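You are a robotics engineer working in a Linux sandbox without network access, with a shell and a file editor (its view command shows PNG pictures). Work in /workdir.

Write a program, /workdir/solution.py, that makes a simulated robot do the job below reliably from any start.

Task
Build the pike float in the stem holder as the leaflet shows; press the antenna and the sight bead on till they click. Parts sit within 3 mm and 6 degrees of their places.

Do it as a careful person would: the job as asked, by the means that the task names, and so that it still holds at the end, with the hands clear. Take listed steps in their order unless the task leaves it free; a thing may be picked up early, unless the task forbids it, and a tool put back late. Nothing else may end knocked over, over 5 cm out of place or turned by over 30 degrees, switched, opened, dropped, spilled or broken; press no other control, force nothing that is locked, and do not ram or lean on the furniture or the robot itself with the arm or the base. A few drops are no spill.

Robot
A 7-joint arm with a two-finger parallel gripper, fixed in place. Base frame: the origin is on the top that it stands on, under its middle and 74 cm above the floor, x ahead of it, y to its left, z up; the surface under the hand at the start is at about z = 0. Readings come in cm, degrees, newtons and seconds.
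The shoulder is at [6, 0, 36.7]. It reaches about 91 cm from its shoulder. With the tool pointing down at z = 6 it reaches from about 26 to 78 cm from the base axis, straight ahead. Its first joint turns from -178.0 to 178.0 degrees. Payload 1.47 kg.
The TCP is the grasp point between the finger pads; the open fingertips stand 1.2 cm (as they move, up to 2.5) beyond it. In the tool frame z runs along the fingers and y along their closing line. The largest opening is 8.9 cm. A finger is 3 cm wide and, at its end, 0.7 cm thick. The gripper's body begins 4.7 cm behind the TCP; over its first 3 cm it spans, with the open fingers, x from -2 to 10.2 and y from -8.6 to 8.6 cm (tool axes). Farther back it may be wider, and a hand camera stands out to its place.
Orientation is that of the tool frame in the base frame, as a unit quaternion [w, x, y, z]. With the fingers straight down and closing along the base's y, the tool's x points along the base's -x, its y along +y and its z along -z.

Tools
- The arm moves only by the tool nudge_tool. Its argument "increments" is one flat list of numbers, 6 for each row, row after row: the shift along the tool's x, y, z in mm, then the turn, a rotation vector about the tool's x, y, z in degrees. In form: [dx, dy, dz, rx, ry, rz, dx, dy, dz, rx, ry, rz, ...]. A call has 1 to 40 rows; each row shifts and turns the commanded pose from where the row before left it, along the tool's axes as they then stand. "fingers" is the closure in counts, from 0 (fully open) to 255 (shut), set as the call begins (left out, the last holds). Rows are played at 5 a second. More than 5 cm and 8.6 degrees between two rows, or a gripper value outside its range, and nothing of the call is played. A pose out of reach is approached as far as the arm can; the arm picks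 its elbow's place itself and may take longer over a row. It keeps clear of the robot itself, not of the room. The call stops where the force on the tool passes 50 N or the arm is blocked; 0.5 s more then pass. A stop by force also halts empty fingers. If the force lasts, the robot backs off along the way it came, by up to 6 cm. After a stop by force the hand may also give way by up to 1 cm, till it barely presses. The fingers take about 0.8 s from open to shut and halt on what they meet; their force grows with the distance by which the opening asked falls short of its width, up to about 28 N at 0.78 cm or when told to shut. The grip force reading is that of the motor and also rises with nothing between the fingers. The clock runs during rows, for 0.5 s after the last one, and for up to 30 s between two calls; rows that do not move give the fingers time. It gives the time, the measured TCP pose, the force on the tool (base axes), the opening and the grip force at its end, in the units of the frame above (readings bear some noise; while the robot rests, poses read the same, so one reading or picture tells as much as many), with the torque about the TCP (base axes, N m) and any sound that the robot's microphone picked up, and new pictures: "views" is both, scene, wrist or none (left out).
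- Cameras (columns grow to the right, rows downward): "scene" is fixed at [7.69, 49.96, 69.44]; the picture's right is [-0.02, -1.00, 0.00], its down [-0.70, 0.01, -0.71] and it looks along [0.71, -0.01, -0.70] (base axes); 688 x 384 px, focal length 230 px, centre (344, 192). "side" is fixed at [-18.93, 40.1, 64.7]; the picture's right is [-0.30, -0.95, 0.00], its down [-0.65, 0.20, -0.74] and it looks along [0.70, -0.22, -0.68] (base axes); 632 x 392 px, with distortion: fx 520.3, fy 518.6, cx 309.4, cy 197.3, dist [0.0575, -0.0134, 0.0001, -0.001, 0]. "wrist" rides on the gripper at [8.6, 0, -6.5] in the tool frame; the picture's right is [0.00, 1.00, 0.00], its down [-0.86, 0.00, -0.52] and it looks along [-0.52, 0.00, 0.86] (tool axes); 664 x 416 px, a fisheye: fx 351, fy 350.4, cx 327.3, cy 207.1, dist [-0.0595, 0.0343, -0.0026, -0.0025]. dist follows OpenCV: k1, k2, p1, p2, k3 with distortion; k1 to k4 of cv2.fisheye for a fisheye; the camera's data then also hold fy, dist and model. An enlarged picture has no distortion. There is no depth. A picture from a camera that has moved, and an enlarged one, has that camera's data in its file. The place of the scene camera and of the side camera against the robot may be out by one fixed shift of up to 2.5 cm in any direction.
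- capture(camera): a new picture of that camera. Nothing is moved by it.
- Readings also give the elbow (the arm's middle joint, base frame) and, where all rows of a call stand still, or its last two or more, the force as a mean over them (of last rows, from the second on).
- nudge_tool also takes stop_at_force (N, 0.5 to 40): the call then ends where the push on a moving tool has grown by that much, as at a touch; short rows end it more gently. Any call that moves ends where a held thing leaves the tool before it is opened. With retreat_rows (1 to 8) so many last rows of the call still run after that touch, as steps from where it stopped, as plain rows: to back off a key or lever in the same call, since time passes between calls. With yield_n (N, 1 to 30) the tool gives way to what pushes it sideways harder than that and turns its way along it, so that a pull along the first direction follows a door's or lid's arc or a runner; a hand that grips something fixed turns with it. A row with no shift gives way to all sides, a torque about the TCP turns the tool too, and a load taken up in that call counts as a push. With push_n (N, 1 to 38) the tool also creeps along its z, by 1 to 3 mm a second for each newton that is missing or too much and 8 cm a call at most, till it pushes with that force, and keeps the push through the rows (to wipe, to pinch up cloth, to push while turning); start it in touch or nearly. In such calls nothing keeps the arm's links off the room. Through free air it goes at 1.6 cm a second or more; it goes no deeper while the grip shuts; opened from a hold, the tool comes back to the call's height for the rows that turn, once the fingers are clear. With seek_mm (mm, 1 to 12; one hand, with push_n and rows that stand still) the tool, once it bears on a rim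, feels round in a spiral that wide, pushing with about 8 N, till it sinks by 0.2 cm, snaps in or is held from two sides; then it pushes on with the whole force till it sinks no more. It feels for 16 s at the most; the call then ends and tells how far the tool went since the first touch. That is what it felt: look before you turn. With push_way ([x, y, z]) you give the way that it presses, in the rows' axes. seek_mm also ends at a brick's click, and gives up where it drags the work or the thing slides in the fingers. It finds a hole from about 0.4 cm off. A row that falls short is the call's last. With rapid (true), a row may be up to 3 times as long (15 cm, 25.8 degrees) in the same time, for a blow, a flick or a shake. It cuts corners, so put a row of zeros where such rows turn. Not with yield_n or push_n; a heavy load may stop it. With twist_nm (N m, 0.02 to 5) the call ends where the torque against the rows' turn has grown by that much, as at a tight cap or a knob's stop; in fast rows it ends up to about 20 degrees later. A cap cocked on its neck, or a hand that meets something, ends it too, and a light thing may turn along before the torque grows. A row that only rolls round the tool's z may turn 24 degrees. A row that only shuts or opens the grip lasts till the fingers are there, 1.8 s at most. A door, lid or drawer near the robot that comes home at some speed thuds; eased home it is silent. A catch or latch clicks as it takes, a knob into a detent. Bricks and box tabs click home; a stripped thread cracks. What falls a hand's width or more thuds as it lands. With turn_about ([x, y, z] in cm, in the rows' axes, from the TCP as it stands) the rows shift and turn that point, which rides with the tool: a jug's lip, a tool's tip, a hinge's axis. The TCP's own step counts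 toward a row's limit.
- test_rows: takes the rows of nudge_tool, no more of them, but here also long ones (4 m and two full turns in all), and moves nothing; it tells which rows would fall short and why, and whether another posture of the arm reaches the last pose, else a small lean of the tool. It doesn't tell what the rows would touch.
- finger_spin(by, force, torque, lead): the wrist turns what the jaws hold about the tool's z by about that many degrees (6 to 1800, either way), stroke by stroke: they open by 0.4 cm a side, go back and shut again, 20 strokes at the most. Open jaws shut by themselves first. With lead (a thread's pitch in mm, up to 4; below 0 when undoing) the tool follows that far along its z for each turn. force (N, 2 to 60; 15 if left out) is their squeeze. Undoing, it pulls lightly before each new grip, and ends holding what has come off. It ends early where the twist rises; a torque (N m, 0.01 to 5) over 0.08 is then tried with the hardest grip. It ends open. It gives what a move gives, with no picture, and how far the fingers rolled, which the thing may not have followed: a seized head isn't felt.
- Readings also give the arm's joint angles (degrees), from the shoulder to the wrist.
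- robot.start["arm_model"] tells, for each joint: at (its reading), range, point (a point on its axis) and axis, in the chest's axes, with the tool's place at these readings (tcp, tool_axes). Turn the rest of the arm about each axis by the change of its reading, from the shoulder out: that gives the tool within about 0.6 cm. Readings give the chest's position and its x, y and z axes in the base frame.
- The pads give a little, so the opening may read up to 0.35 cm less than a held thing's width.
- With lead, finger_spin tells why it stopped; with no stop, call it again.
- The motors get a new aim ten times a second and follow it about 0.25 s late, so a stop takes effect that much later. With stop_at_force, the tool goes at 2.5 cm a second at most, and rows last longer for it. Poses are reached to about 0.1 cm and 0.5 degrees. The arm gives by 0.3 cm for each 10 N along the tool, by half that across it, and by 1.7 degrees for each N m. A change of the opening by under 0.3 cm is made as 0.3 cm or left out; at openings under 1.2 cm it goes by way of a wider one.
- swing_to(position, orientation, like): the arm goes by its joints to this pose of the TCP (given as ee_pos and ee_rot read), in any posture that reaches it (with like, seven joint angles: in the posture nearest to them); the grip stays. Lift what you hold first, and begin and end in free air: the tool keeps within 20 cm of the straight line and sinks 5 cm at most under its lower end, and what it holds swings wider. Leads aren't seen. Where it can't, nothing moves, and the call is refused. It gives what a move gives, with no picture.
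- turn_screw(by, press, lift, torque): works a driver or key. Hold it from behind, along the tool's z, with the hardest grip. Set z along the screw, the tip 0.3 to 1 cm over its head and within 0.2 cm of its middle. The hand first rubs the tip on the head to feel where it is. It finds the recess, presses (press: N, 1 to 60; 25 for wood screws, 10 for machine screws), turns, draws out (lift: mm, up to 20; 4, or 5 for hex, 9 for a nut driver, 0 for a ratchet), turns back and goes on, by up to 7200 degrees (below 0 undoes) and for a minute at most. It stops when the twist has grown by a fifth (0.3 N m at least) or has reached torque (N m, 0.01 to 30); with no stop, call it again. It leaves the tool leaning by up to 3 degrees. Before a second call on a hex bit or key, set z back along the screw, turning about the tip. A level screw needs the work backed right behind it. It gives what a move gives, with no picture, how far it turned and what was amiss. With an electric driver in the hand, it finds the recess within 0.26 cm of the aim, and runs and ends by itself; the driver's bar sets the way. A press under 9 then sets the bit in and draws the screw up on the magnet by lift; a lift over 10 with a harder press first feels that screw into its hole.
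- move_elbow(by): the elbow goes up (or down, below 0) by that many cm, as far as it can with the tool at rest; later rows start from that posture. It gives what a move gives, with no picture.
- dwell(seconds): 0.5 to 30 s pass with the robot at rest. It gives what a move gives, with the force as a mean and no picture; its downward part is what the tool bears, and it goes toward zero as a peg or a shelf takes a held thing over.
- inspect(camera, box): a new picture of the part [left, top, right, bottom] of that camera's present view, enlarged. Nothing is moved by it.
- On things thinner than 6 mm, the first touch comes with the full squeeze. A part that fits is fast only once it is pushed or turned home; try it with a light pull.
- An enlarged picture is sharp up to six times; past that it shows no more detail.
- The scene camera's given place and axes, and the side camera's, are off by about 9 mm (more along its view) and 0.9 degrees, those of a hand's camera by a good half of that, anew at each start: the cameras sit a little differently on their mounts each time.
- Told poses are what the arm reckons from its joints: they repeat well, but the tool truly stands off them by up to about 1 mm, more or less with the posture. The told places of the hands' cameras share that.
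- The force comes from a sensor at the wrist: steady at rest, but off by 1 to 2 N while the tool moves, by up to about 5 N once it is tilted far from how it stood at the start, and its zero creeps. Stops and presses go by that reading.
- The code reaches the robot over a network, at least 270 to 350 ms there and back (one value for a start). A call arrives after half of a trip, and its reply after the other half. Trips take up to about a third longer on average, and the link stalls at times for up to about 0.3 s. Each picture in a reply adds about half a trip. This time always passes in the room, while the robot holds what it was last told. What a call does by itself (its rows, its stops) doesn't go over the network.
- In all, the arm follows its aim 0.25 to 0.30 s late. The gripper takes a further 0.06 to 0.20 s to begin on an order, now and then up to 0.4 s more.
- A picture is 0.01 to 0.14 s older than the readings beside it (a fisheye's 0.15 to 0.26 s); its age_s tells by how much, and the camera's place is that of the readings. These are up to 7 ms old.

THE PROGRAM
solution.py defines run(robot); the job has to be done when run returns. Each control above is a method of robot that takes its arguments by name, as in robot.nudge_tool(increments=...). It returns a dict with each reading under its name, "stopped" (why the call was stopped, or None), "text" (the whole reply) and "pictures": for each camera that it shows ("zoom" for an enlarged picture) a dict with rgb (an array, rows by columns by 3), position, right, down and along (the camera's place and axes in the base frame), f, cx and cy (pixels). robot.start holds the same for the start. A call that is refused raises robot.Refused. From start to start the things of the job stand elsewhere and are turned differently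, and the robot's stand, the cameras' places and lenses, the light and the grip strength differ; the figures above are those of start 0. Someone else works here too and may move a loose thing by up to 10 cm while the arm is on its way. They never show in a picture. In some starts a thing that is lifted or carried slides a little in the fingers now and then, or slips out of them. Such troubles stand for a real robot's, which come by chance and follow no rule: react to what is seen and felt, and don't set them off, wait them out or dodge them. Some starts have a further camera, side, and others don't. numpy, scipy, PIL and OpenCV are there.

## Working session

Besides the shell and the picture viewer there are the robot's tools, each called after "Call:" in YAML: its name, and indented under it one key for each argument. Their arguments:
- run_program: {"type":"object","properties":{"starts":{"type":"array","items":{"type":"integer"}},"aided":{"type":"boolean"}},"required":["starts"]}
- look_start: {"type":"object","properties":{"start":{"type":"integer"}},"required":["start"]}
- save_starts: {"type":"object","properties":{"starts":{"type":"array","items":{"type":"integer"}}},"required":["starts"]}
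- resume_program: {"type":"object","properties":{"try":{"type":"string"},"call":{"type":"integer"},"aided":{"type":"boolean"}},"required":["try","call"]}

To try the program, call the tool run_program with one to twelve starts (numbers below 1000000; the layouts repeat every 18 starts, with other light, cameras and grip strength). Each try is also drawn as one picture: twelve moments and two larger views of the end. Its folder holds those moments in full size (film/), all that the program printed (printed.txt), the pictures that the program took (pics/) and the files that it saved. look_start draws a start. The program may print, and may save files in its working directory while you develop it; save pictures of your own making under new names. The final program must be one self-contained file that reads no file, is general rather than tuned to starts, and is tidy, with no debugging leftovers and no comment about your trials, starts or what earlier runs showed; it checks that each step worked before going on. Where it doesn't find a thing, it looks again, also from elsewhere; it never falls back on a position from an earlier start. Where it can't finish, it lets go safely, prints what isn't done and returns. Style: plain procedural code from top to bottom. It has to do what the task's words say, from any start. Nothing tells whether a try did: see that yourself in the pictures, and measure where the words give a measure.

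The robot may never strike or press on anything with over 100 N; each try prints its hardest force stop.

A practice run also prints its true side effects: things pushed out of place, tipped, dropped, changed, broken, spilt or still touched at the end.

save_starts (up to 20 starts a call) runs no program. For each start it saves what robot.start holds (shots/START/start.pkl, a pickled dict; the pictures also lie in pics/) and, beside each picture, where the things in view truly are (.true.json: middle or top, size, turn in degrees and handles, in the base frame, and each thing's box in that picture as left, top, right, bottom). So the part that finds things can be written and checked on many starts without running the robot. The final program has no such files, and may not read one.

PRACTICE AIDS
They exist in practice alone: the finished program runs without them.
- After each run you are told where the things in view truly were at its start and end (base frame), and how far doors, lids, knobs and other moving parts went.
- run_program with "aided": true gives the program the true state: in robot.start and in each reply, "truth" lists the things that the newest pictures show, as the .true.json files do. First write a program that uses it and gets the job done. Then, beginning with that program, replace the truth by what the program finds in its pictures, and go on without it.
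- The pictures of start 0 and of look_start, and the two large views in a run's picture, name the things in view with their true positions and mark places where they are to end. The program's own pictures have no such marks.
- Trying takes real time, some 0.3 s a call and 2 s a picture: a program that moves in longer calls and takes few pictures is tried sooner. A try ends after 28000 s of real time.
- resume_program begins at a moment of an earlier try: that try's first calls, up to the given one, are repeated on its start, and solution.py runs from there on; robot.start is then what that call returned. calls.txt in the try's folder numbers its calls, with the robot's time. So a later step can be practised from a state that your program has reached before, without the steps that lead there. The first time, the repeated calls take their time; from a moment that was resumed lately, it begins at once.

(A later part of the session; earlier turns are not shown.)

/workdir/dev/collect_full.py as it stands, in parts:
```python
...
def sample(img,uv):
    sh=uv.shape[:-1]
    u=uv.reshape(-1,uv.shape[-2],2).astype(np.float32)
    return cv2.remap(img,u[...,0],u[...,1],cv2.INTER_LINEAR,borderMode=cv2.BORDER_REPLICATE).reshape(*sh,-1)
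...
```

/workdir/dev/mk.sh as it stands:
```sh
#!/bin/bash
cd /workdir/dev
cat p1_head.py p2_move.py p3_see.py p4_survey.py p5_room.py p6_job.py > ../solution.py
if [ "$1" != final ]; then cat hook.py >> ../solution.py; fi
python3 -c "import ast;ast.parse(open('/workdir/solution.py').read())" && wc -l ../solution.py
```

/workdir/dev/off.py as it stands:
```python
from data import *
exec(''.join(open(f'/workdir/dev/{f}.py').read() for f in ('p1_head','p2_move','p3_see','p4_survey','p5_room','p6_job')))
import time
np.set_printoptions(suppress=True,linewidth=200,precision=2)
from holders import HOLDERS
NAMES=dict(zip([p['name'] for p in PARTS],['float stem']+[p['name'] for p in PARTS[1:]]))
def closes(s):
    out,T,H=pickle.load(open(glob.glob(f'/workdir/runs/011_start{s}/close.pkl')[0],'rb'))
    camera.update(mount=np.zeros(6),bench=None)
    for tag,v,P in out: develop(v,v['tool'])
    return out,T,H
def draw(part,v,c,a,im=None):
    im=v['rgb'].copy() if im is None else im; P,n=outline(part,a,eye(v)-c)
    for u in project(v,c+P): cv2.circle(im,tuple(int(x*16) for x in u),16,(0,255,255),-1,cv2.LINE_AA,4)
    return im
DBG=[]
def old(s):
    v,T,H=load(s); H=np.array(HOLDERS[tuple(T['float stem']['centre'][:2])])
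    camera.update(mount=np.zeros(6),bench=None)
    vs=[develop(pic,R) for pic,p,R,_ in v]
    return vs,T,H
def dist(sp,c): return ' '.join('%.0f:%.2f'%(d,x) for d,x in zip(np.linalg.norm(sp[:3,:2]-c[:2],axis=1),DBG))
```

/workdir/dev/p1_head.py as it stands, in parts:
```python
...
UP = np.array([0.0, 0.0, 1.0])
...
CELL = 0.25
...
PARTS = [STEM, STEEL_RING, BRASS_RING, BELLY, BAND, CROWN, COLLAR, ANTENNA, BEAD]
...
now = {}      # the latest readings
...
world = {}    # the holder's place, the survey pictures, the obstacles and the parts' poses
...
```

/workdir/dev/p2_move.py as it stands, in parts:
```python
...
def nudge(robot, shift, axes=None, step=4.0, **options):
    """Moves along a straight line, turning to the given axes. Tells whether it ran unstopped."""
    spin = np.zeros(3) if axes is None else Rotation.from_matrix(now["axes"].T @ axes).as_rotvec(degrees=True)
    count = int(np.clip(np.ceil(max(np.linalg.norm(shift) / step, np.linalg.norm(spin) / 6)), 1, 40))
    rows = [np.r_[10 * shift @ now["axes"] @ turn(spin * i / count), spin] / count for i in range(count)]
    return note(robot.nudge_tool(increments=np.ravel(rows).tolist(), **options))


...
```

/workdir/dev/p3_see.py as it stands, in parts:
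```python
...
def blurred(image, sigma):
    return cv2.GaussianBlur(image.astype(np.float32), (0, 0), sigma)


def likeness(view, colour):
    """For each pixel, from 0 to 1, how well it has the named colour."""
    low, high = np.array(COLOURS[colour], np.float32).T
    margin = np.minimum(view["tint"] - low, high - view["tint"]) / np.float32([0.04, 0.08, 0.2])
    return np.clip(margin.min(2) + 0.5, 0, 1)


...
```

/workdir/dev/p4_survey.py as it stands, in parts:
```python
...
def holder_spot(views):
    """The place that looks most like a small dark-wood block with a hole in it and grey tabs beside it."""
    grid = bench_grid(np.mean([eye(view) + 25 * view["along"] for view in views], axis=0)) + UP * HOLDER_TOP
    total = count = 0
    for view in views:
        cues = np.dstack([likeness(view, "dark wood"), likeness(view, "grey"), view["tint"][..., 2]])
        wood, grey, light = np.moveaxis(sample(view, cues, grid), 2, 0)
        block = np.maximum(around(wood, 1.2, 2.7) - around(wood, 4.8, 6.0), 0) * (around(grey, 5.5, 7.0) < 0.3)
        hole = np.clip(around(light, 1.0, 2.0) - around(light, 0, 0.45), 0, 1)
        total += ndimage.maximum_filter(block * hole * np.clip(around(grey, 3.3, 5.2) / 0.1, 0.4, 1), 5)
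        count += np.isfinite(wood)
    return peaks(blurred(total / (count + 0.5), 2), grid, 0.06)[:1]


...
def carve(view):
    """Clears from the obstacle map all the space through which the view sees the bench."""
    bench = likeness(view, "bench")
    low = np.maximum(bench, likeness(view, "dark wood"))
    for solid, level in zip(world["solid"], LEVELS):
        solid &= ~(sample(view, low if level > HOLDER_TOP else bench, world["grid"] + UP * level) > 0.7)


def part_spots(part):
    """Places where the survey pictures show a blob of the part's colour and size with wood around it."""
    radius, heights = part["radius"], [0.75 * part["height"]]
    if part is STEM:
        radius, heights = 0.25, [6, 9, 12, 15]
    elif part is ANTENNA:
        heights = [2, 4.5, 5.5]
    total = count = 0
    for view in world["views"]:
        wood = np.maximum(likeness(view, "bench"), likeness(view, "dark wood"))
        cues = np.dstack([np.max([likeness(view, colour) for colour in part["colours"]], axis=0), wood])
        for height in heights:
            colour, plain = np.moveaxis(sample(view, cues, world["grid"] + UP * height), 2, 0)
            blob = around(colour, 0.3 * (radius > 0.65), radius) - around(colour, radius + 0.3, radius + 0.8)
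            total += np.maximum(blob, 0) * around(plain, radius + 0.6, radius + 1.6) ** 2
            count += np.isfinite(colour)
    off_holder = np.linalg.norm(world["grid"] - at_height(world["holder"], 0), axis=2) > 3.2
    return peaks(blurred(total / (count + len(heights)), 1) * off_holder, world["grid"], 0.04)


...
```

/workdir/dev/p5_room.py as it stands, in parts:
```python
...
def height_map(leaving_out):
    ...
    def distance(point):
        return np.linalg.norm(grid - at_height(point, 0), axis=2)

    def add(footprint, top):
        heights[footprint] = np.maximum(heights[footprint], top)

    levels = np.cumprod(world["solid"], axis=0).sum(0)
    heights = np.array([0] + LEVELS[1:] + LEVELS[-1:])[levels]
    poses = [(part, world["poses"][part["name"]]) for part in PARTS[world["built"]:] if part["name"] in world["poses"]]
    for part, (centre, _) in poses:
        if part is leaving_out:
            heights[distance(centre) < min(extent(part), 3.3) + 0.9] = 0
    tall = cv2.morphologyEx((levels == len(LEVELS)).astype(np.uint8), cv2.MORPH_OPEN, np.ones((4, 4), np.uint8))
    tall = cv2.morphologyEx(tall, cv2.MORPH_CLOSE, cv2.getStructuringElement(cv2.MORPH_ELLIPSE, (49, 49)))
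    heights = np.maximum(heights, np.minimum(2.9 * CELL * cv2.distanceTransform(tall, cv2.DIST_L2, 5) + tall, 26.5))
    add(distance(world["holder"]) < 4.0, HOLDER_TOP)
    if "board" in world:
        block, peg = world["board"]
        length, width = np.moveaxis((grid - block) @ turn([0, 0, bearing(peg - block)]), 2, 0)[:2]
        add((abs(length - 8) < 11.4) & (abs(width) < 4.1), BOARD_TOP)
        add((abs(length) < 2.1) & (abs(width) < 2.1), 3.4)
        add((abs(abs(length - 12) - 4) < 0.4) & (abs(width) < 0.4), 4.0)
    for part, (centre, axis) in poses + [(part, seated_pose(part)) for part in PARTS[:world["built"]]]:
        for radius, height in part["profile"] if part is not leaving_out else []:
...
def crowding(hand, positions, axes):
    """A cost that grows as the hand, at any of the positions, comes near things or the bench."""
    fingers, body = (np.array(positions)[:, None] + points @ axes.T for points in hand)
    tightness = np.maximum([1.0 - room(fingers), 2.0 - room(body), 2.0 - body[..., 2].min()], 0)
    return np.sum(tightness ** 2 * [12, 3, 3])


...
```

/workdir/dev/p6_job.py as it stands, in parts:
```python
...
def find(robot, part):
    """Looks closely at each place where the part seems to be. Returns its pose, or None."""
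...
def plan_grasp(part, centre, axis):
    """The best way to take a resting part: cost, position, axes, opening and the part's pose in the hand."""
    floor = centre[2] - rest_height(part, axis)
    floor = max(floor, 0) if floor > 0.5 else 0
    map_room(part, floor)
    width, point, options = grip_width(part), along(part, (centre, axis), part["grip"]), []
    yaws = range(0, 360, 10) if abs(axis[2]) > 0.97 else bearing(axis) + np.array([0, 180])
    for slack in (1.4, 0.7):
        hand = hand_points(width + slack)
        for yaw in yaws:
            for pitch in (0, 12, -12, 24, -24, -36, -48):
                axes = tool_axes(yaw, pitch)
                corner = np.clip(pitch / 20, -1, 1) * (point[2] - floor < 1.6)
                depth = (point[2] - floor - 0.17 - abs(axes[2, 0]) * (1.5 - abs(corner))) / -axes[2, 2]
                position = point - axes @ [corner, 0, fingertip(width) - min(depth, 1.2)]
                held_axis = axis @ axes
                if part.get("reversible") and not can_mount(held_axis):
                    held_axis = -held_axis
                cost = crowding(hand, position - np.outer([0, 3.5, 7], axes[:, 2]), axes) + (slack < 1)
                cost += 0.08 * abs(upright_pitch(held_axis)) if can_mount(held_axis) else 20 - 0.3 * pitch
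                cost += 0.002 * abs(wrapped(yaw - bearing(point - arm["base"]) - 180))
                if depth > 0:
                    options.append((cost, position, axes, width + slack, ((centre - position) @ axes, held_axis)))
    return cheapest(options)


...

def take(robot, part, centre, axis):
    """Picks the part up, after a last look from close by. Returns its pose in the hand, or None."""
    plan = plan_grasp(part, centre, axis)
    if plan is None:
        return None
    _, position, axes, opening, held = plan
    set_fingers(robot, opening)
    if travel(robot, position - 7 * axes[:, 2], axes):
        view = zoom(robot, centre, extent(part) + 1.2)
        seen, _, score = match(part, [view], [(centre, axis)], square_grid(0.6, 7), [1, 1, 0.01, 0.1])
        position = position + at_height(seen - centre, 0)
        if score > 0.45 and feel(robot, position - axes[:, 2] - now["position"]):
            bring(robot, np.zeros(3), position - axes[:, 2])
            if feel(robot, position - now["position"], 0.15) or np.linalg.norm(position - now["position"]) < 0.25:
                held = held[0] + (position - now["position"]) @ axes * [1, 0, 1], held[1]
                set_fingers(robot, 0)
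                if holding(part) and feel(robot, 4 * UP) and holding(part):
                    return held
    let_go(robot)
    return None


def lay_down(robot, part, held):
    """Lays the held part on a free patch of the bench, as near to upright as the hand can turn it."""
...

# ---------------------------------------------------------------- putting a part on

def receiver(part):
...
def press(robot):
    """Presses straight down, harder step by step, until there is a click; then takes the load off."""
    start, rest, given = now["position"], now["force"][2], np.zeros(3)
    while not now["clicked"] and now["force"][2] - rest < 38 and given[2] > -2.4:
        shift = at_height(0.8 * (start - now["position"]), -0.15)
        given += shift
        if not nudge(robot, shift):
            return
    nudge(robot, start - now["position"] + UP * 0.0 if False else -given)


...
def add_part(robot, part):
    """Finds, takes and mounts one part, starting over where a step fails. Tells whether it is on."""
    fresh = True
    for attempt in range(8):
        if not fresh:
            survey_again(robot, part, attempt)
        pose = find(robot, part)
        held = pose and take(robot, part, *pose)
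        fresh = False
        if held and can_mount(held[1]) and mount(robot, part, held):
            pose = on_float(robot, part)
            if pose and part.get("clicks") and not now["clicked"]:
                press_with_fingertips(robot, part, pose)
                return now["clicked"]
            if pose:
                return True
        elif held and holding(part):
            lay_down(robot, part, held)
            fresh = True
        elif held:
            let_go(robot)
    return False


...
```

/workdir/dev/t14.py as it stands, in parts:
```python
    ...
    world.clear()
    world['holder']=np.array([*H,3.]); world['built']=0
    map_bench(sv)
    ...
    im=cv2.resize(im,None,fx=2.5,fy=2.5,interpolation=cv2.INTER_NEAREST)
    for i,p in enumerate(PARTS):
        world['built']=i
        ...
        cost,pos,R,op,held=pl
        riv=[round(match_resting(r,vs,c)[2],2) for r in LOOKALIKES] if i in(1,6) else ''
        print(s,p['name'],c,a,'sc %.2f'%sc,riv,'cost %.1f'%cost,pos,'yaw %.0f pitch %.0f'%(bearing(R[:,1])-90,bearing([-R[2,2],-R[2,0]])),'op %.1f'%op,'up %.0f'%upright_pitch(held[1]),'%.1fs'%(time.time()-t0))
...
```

```bash
cd /workdir/dev && sed -i "s/world\['holder'\]=np.array(\[\*H,3.\]);/world['holder']=calibrate(hv,np.array([*H,3.]));/; /^print(\[ (p/d" t14.py && sed -i 's/riv=\[round(match_resting(r,vs,c)\[2\],2)/riv=[float(round(match_resting(r,vs,c)[2],2))/' t14.py && export OMP_NUM_THREADS=1 OPENBLAS_NUM_THREADS=1; (python3 t14.py 22 30 > o0.txt 2>&1 & python3 t14.py 21 32 > o1.txt 2>&1; wait); cat o0.txt o1.txt
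```

```text
22 stem [26.01 24.84  8.6 ] [-0.  0.  1.] sc 0.63  cost 0.0 [26.01 24.84 14.49] yaw -130 pitch -0 op 1.9 up -0 0.5s
22 small steel ring [50.96 20.33  0.46] [ 0. -0.  1.] sc 0.88 [0.88, 0.4, 0.12] cost 0.1 [50.96 20.33  2.72] yaw -130 pitch -0 op 2.9 up -0 1.9s
22 large brass ring [41.1  32.34  0.54] [0. 0. 1.] sc 0.93  cost 0.7 [41.1  32.34  2.72] yaw -160 pitch -0 op 3.5 up -0 0.4s
22 balsa belly [16.84 44.91  2.44] [ 0. -0. -1.] sc 0.84  cost 22.0 [16.83 44.96  2.96] yaw -260 pitch 24 op 6.0 up -156 0.5s
22 black band [40.72 15.11  0.52] [ 0. -0.  1.] sc 0.95  cost 0.0 [40.72 15.11  2.56] yaw -160 pitch -0 op 6.0 up 0 0.6s
22 orange crown [49.78 28.68  1.57] [ 0. -0.  1.] sc 0.99  cost 0.0 [49.78 28.68  2.56] yaw -150 pitch -0 op 6.0 up 0 0.5s
22 white collar [16.94 36.15  0.51] [ 0. -0.  1.] sc 0.96 [0.5, 0.96, 0.19] cost 0.0 [16.94 36.15  2.72] yaw -120 pitch -0 op 2.8 up -0 2.2s
22 lime antenna [27.81 40.74  3.85] [-0.  0.  1.] sc 0.94  cost 0.5 [27.81 40.74  5.98] yaw 80 pitch -0 op 2.6 up 0 0.6s
22 red sight bead [56.12 37.54  1.04] [-0.  0.  1.] sc 0.95  cost 0.0 [56.12 37.54  2.71] yaw -140 pitch -0 op 3.7 up 0 0.4s
30 stem [40.95 -4.93  8.56] [-0.  0.  1.] sc 0.73  cost 0.0 [40.95 -4.93 14.45] yaw -190 pitch -0 op 1.9 up 0 0.5s
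30 small steel ring [60.86  1.48  0.51] [-0. -0.  1.] sc 0.93 [0.93, 0.42, 0.11] cost 2.2 [60.81  1.44  3.11] yaw 40 pitch 24 op 2.9 up 24 2.1s
30 large brass ring [ 62.25 -27.84   0.49] [ 0. -0.  1.] sc 0.98  cost 0.0 [ 62.25 -27.84   2.72] yaw -210 pitch -0 op 3.5 up -0 0.5s
30 balsa belly [ 44.37 -14.35   1.86] [-0.96 -0.02  0.29] sc 0.89  cost 49.5 [ 42.4  -14.39   3.55] yaw 1 pitch 12 op 5.3 up -61 0.6s
30 black band [ 65.84 -36.39   0.45] [-0. -0.  1.] sc 0.90  cost 0.0 [ 65.84 -36.39   2.56] yaw -210 pitch -0 op 6.0 up 0 0.8s
30 orange crown [60.58 -7.41  1.56] [-0.  0.  1.] sc 0.97  cost 0.1 [60.58 -7.41  2.56] yaw -180 pitch -0 op 6.0 up 0 0.6s
30 white collar [ 54.49 -24.88   0.51] [-0.  0.  1.] sc 1.00 [0.55, 1.0, 0.12] cost 0.1 [ 54.49 -24.88   2.72] yaw -180 pitch -0 op 2.8 up 0 2.1s
30 lime antenna [52.54  6.14  3.85] [-0.  0.  1.] sc 0.95  cost 0.4 [52.54  6.14  5.99] yaw 50 pitch -0 op 2.6 up -0 0.5s
30 red sight bead [ 43.33 -17.84   0.97] [-0. -0.  1.] sc 0.66  cost 1.2 [ 43.41 -17.7    2.97] yaw 60 pitch 12 op 3.7 up 12 0.4s
21 stem [44.2  18.26  8.72] [ 0. -0.  1.] sc 0.74  cost 0.0 [44.22 18.26 14.61] yaw -150 pitch -0 op 1.9 up -0 1.0s
21 small steel ring [64.8  16.43  0.46] [ 0. -0.  1.] sc 0.90 [0.9, 0.39, 0.11] cost 0.0 [64.8  16.43  2.72] yaw -160 pitch -0 op 2.9 up -0 2.0s
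21 large brass ring [72.91 24.27  0.39] [ 0. -0.  1.] sc 0.96  cost 1.0 [72.96 24.31  2.97] yaw -140 pitch -12 op 3.5 up -12 0.7s
21 balsa belly [37.8  16.81  2.58] [-0. -0. -1.] sc 0.60  cost 12.9 [37.67 16.81  2.96] yaw -180 pitch 24 op 6.0 up -156 0.4s
21 black band [74.62 31.23  0.48] [0. 0. 1.] sc 0.95  cost 1.0 [74.73 31.27  2.82] yaw -160 pitch -12 op 6.0 up -12 0.7s
21 orange crown [57.7   8.57  1.56] [ 0. -0.  1.] sc 0.94  cost 0.0 [57.7   8.57  2.56] yaw -170 pitch -0 op 6.0 up -0 0.7s
21 white collar [62.5  36.36  0.54] [-0.  0.  1.] sc 1.00 [0.6, 1.0, 0.11] cost 0.2 [62.5  36.36  2.72] yaw -260 pitch -0 op 2.8 up 0 2.3s
21 lime antenna [44.57 34.2   3.89] [ 0. -0.  1.] sc 0.92  cost 0.1 [44.57 34.2   6.03] yaw -180 pitch -0 op 2.6 up -0 0.6s
21 red sight bead [56.6  35.56  0.97] [0. 0. 1.] sc 0.94  cost 0.6 [56.6  35.56  2.71] yaw -240 pitch -0 op 3.7 up -0 0.4s
32 stem [32.08 22.89  8.49] [-0. -0.  1.] sc 0.73  cost 0.0 [32.06 22.88 14.38] yaw -140 pitch -0 op 1.9 up 0 0.7s
32 small steel ring [42.77 31.94  0.38] [-0. -0.  1.] sc 0.95 [0.95, 0.39, 0.12] cost 0.9 [42.77 31.94  2.72] yaw -50 pitch -0 op 2.9 up 0 2.2s
32 large brass ring [44.53 11.05  0.46] [-0. -0.  1.] sc 0.98  cost 0.0 [44.53 11.05  2.72] yaw -160 pitch -0 op 3.5 up 0 0.7s
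32 balsa belly [60.06 31.35  3.25] [-0. -0.  1.] sc 0.99  cost 0.0 [60.06 31.34  6.24] yaw -150 pitch -0 op 6.0 up 0 0.6s
32 black band [60.75 30.86  0.73] [ 0. -0.  1.] sc 0.04  cost 0.0 [60.75 30.86  2.56] yaw -150 pitch -0 op 6.0 up -0 0.5s
32 orange crown [56.13 11.19  1.55] [-0. -0.  1.] sc 0.96  cost 0.0 [56.13 11.19  2.56] yaw -170 pitch -0 op 6.0 up 0 0.5s
32 white collar [63.19 12.45  0.53] [-0.  0.  1.] sc 1.00 [0.57, 1.0, 0.12] cost 0.0 [63.19 12.45  2.72] yaw -170 pitch -0 op 2.8 up 0 1.9s
32 lime antenna [32.25 38.89  3.82] [-0. -0.  1.] sc 0.95  cost 0.1 [32.24 38.89  5.96] yaw -170 pitch -0 op 2.6 up 0 0.5s
32 red sight bead [73.57 34.12  0.96] [0. 0. 1.] sc 0.93  cost 1.9 [73.64 34.16  3.1 ] yaw -150 pitch -24 op 3.7 up -24 1.4s
```

View /workdir/dev/a22.png

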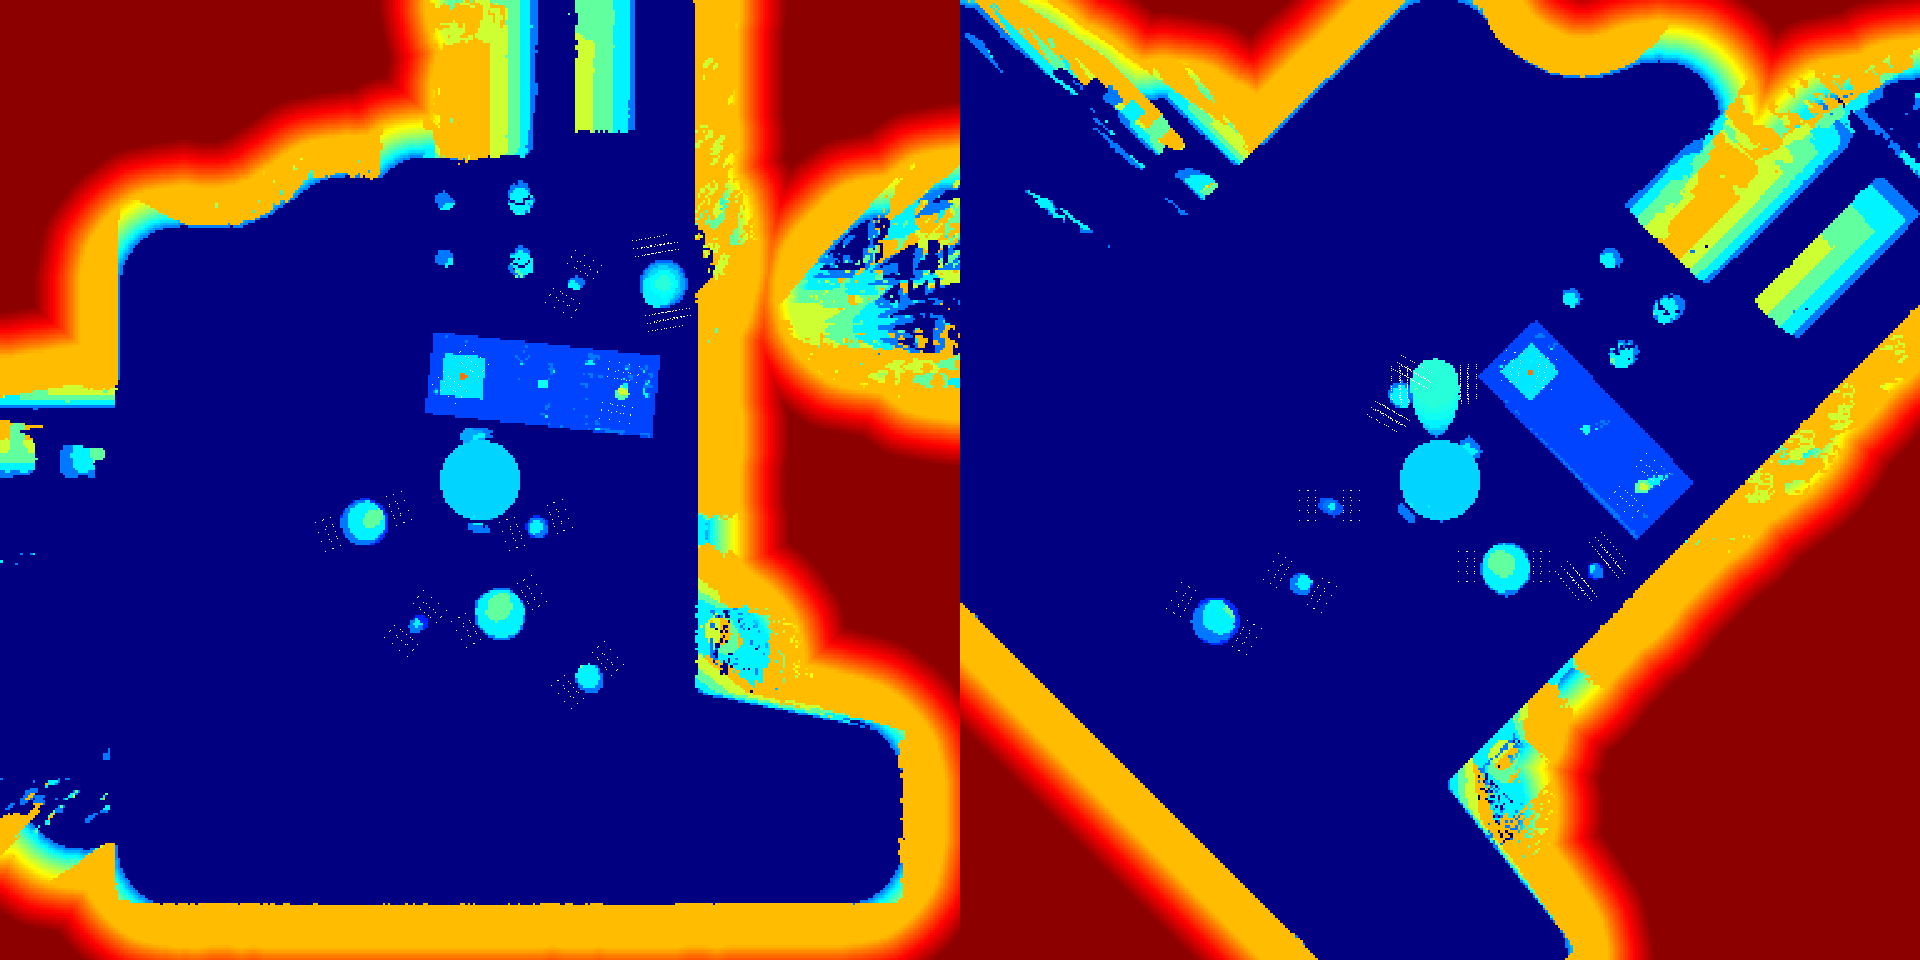

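```bash
cd /workdir/dev && python3 - <<'E'
s=open('p4_survey.py').read()
s=s.replace('''def part_spots(part):''','''def bulky_things(views):
    """Where something broad, like a leaning leaflet or a wall, hides the bench from most views."""
    wood = np.array([sample(view, np.maximum(likeness(view, "bench"), likeness(view, "dark wood")), world["grid"])
                     for view in views])
    hidden = blurred(np.nansum(wood, axis=0) / (np.isfinite(wood).sum(0) + 0.01), 1) < 0.6
    for operation, size in [(cv2.MORPH_OPEN, 3), (cv2.MORPH_CLOSE, 5), (cv2.MORPH_OPEN, 45), (cv2.MORPH_CLOSE, 45)]:
        hidden = cv2.morphologyEx(hidden.astype(np.uint8), operation, cv2.getStructuringElement(cv2.MORPH_ELLIPSE, (size, size)))
    return hidden


def part_spots(part):''')
s=s.replace('''    for view in views:
        carve(view)
''','''    world["bulky"] = bulky_things(views)
    for view in views:
        carve(view)
''')
open('p4_survey.py','w').write(s)
s=open('p5_room.py').read()
a=s.index('    tall = cv2.morph'); b=s.index('    add(distance(world["holder"])')
s=s[:a]+'''    slope = np.minimum(1 + 2.9 * CELL * cv2.distanceTransform(world["bulky"], cv2.DIST_L2, 5), 26.5)
    heights = np.where(world["bulky"], slope, heights)
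'''+s[b:]
open('p5_room.py','w').write(s)
E
sed -i 's/^    for i,p in enumerate(PARTS):/    for i,p in enumerate(PARTS[:0]):/' t14.py; export OMP_NUM_THREADS=1 OPENBLAS_NUM_THREADS=1; (python3 t14.py 22 30 19 > o0.txt 2>&1 & python3 t14.py 21 32 27 > o1.txt 2>&1; wait); cat o0.txt o1.txt; python3 -c "
import cv2,numpy as np
cv2.imwrite('a.png',cv2.resize(np.vstack([cv2.imread('a22.png'),cv2.imread('a21.png')]),None,fx=.6,fy=.6))"
```

```text
(no output)
```

View /workdir/dev/a.png

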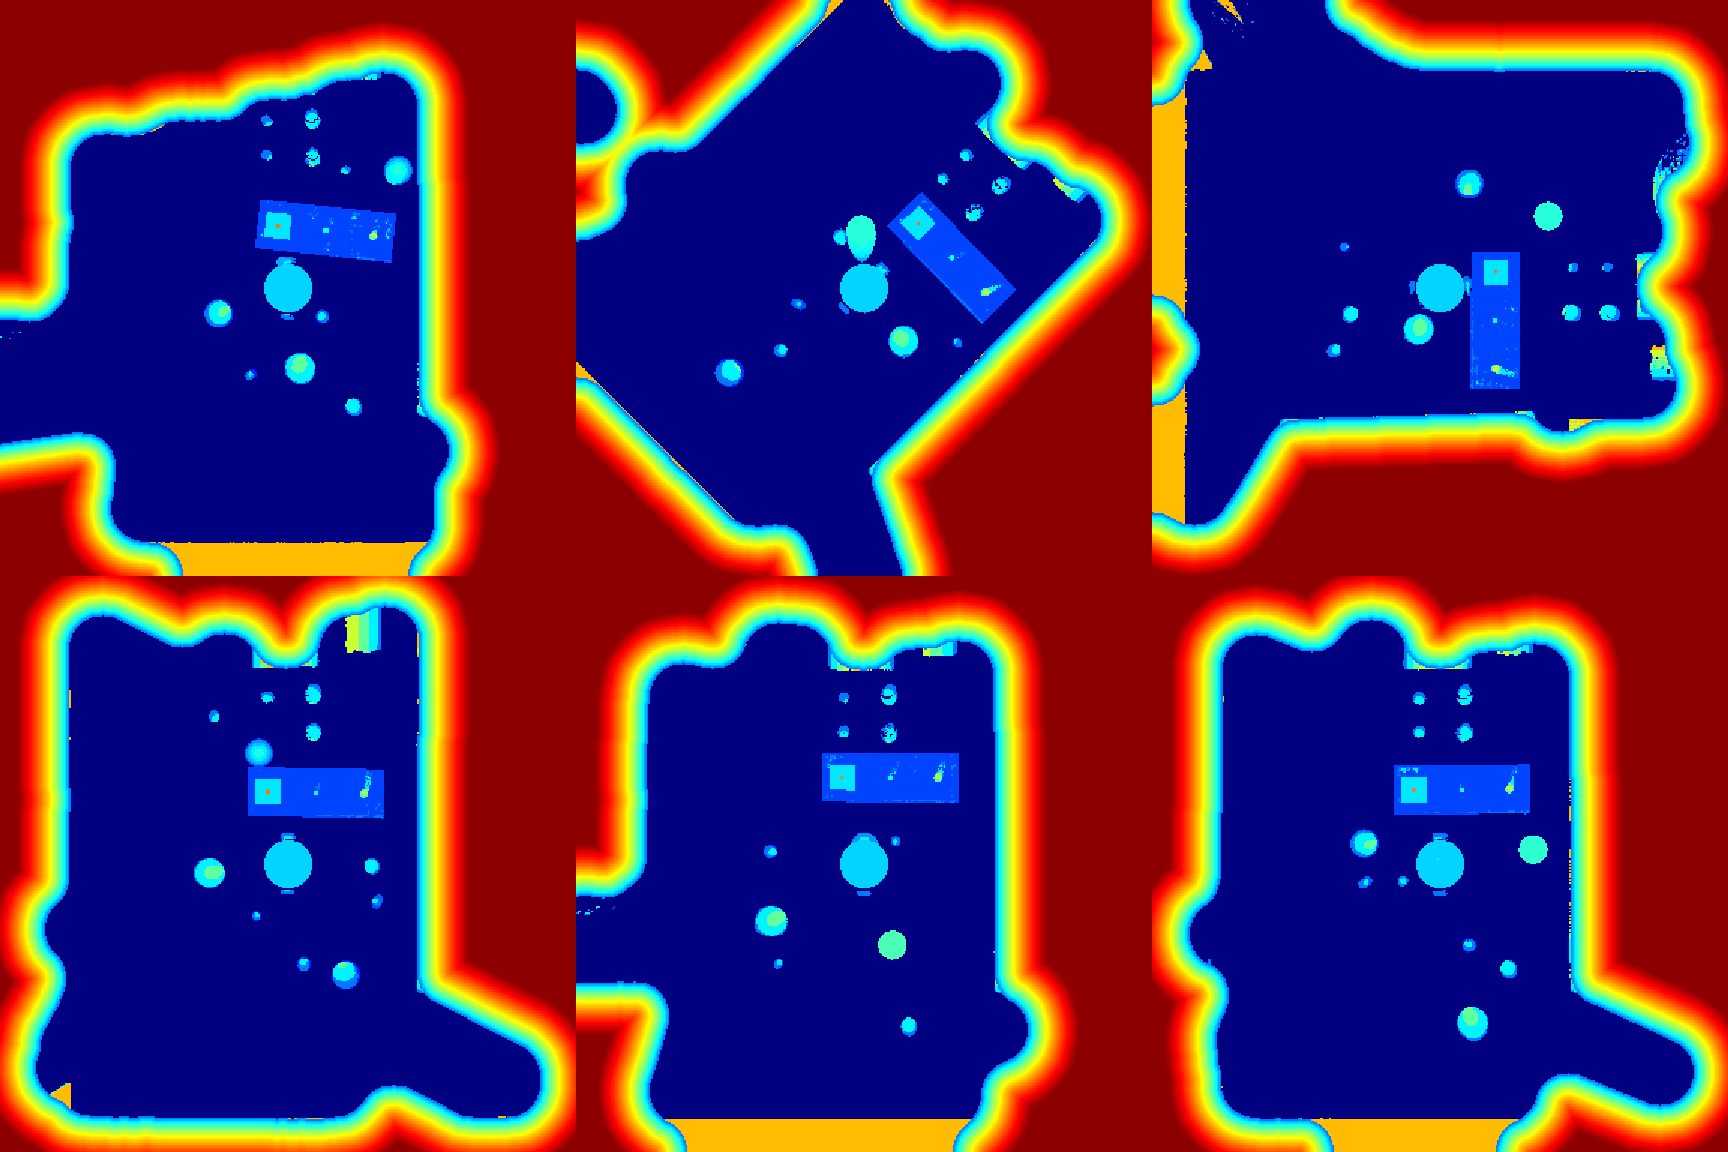

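```bash
cd /workdir/dev && python3 - <<'E'
s=open('p6_job.py').read()
s=s.replace('''    nudge(robot, start - now["position"] + UP * 0.0 if False else -given)''','''    nudge(robot, -given)''')
s=s.replace('''    """The best way to take a resting part: cost, position, axes, opening and the part's pose in the hand."""''','''    """The best way to take a resting part, or None: its cost, the tool's position and axes, the opening,
    the part's pose in the hand, and whether the hand would touch something else."""''')
s=s.replace('''                cost = crowding(hand, position - np.outer([0, 3.5, 7], axes[:, 2]), axes) + (slack < 1)
                cost += 0.08''','''                tightness = crowding(hand, position - np.outer([0, 3.5, 7], axes[:, 2]), axes)
                cost = tightness + (slack < 1)
                cost += 0.08''')
s=s.replace('''                    options.append((cost, position, axes, width + slack, ((centre - position) @ axes, held_axis)))''','''                    held = (centre - position) @ axes, held_axis
                    options.append((cost, position, axes, width + slack, held, tightness > 12))''')
s=s.replace('''def take(robot, part, centre, axis):
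    """Picks the part up, after a last look from close by. Returns its pose in the hand, or None."""
    plan = plan_grasp(part, centre, axis)
    if plan is None:
        return None
    _, position, axes, opening, held = plan
''','''def take(robot, part, plan):
    """Picks the part up, after a last look from close by. Returns its pose in the hand, or None."""
    _, position, axes, opening, held, _ = plan
    centre, axis = world["poses"][part["name"]]
''')
s=s.replace('''# ---------------------------------------------------------------- putting a part on
''','''def move_aside(robot, part):
    pose = find(robot, part)
    plan = pose and plan_grasp(part, *pose)
    held = plan and take(robot, part, plan)
    if held:
        lay_down(robot, part, held)


def neighbour(part):
    """A loose part that lies right beside this one, or None."""
    poses = world["poses"]
    gaps = [(np.linalg.norm(poses[other["name"]][0] - poses[part["name"]][0]) - other["radius"] - part["radius"], other)
            for other in PARTS[world["built"] + 1:] if other["name"] in poses]
    gap, other = min(gaps, key=lambda entry: entry[0], default=(np.inf, None))
    return other if gap < 2 else None


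# ---------------------------------------------------------------- putting a part on
''')
s=s.replace('''        pose = find(robot, part)
        held = pose and take(robot, part, *pose)
        fresh = False
''','''        fresh = False
        pose = find(robot, part)
        plan = pose and plan_grasp(part, *pose)
        if plan and plan[-1] and attempt < 4 and neighbour(part):
            move_aside(robot, neighbour(part))
            continue
        held = plan and take(robot, part, plan)
''')
open('p6_job.py','w').write(s)
E
./mk.sh
```

```text
1109 ../solution.py
```

Call:
run_program:
  starts: [10]
  aided: true

```text
start 10: the program ran to its end; ended at 968 s after 502 calls; force stops 0; side effects: none; picture: runs/012_start10/film.png
truly, at the start (base frame, cm): float stem middle [29.0, 22.2, 8.6], turned 0.0 degrees; small steel ring middle [35.0, 9.8, 0.5], turned -1.0 degrees; large brass ring middle [39.3, 18.9, 0.5], turned 123.0 degrees; balsa belly middle [53.4, 37.6, 2.4], turned -125.0 degrees; black band middle [43.3, 41.5, 0.5], turned 57.0 degrees; orange crown middle [62.2, 25.8, 1.5], turned 60.0 degrees; white collar middle [38.3, 8.7, 0.5], turned -7.0 degrees; lime antenna middle [29.0, 38.2, 3.8], turned 0.0 degrees; red sight bead middle [18.9, 39.9, 1.0], turned -130.0 degrees; stock red and navy float middle [62.3, -32.6, 30.2], turned 158.0 degrees; blue-lidded stock jar middle [60.7, -35.0, 37.1], turned 180.0 degrees
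truly, at the end (base frame, cm): float stem middle [41.5, 26.6, 8.2], turned -21.0 degrees; small steel ring middle [41.5, 26.6, 3.7], turned 16.0 degrees; large brass ring middle [41.5, 26.6, 4.6], turned 103.0 degrees; balsa belly middle [41.4, 26.6, 7.5], turned -143.0 degrees; black band middle [41.4, 26.6, 10.3], turned 147.0 degrees; orange crown middle [41.4, 26.6, 12.3], turned 65.0 degrees; white collar middle [41.4, 26.6, 14.3], turned -25.0 degrees; lime antenna middle [41.5, 26.6, 17.7], turned -24.0 degrees; red sight bead middle [41.4, 26.6, 20.7], turned -150.0 degrees; peg board middle [29.0, 30.4, 1.7], turned 0.0 degrees; steel spacer middle [19.5, 23.2, 0.5], turned 0.0 degrees; thumb nut middle [19.8, 30.7, 0.8], turned 0.0 degrees; pike float leaflet middle [41.5, 58.1, 13.3], turned 0.0 degrees; steel spacer middle [14.0, 23.2, 0.5], turned 0.0 degrees
built 9 calls 502 clock 967.1 cpu 49
```

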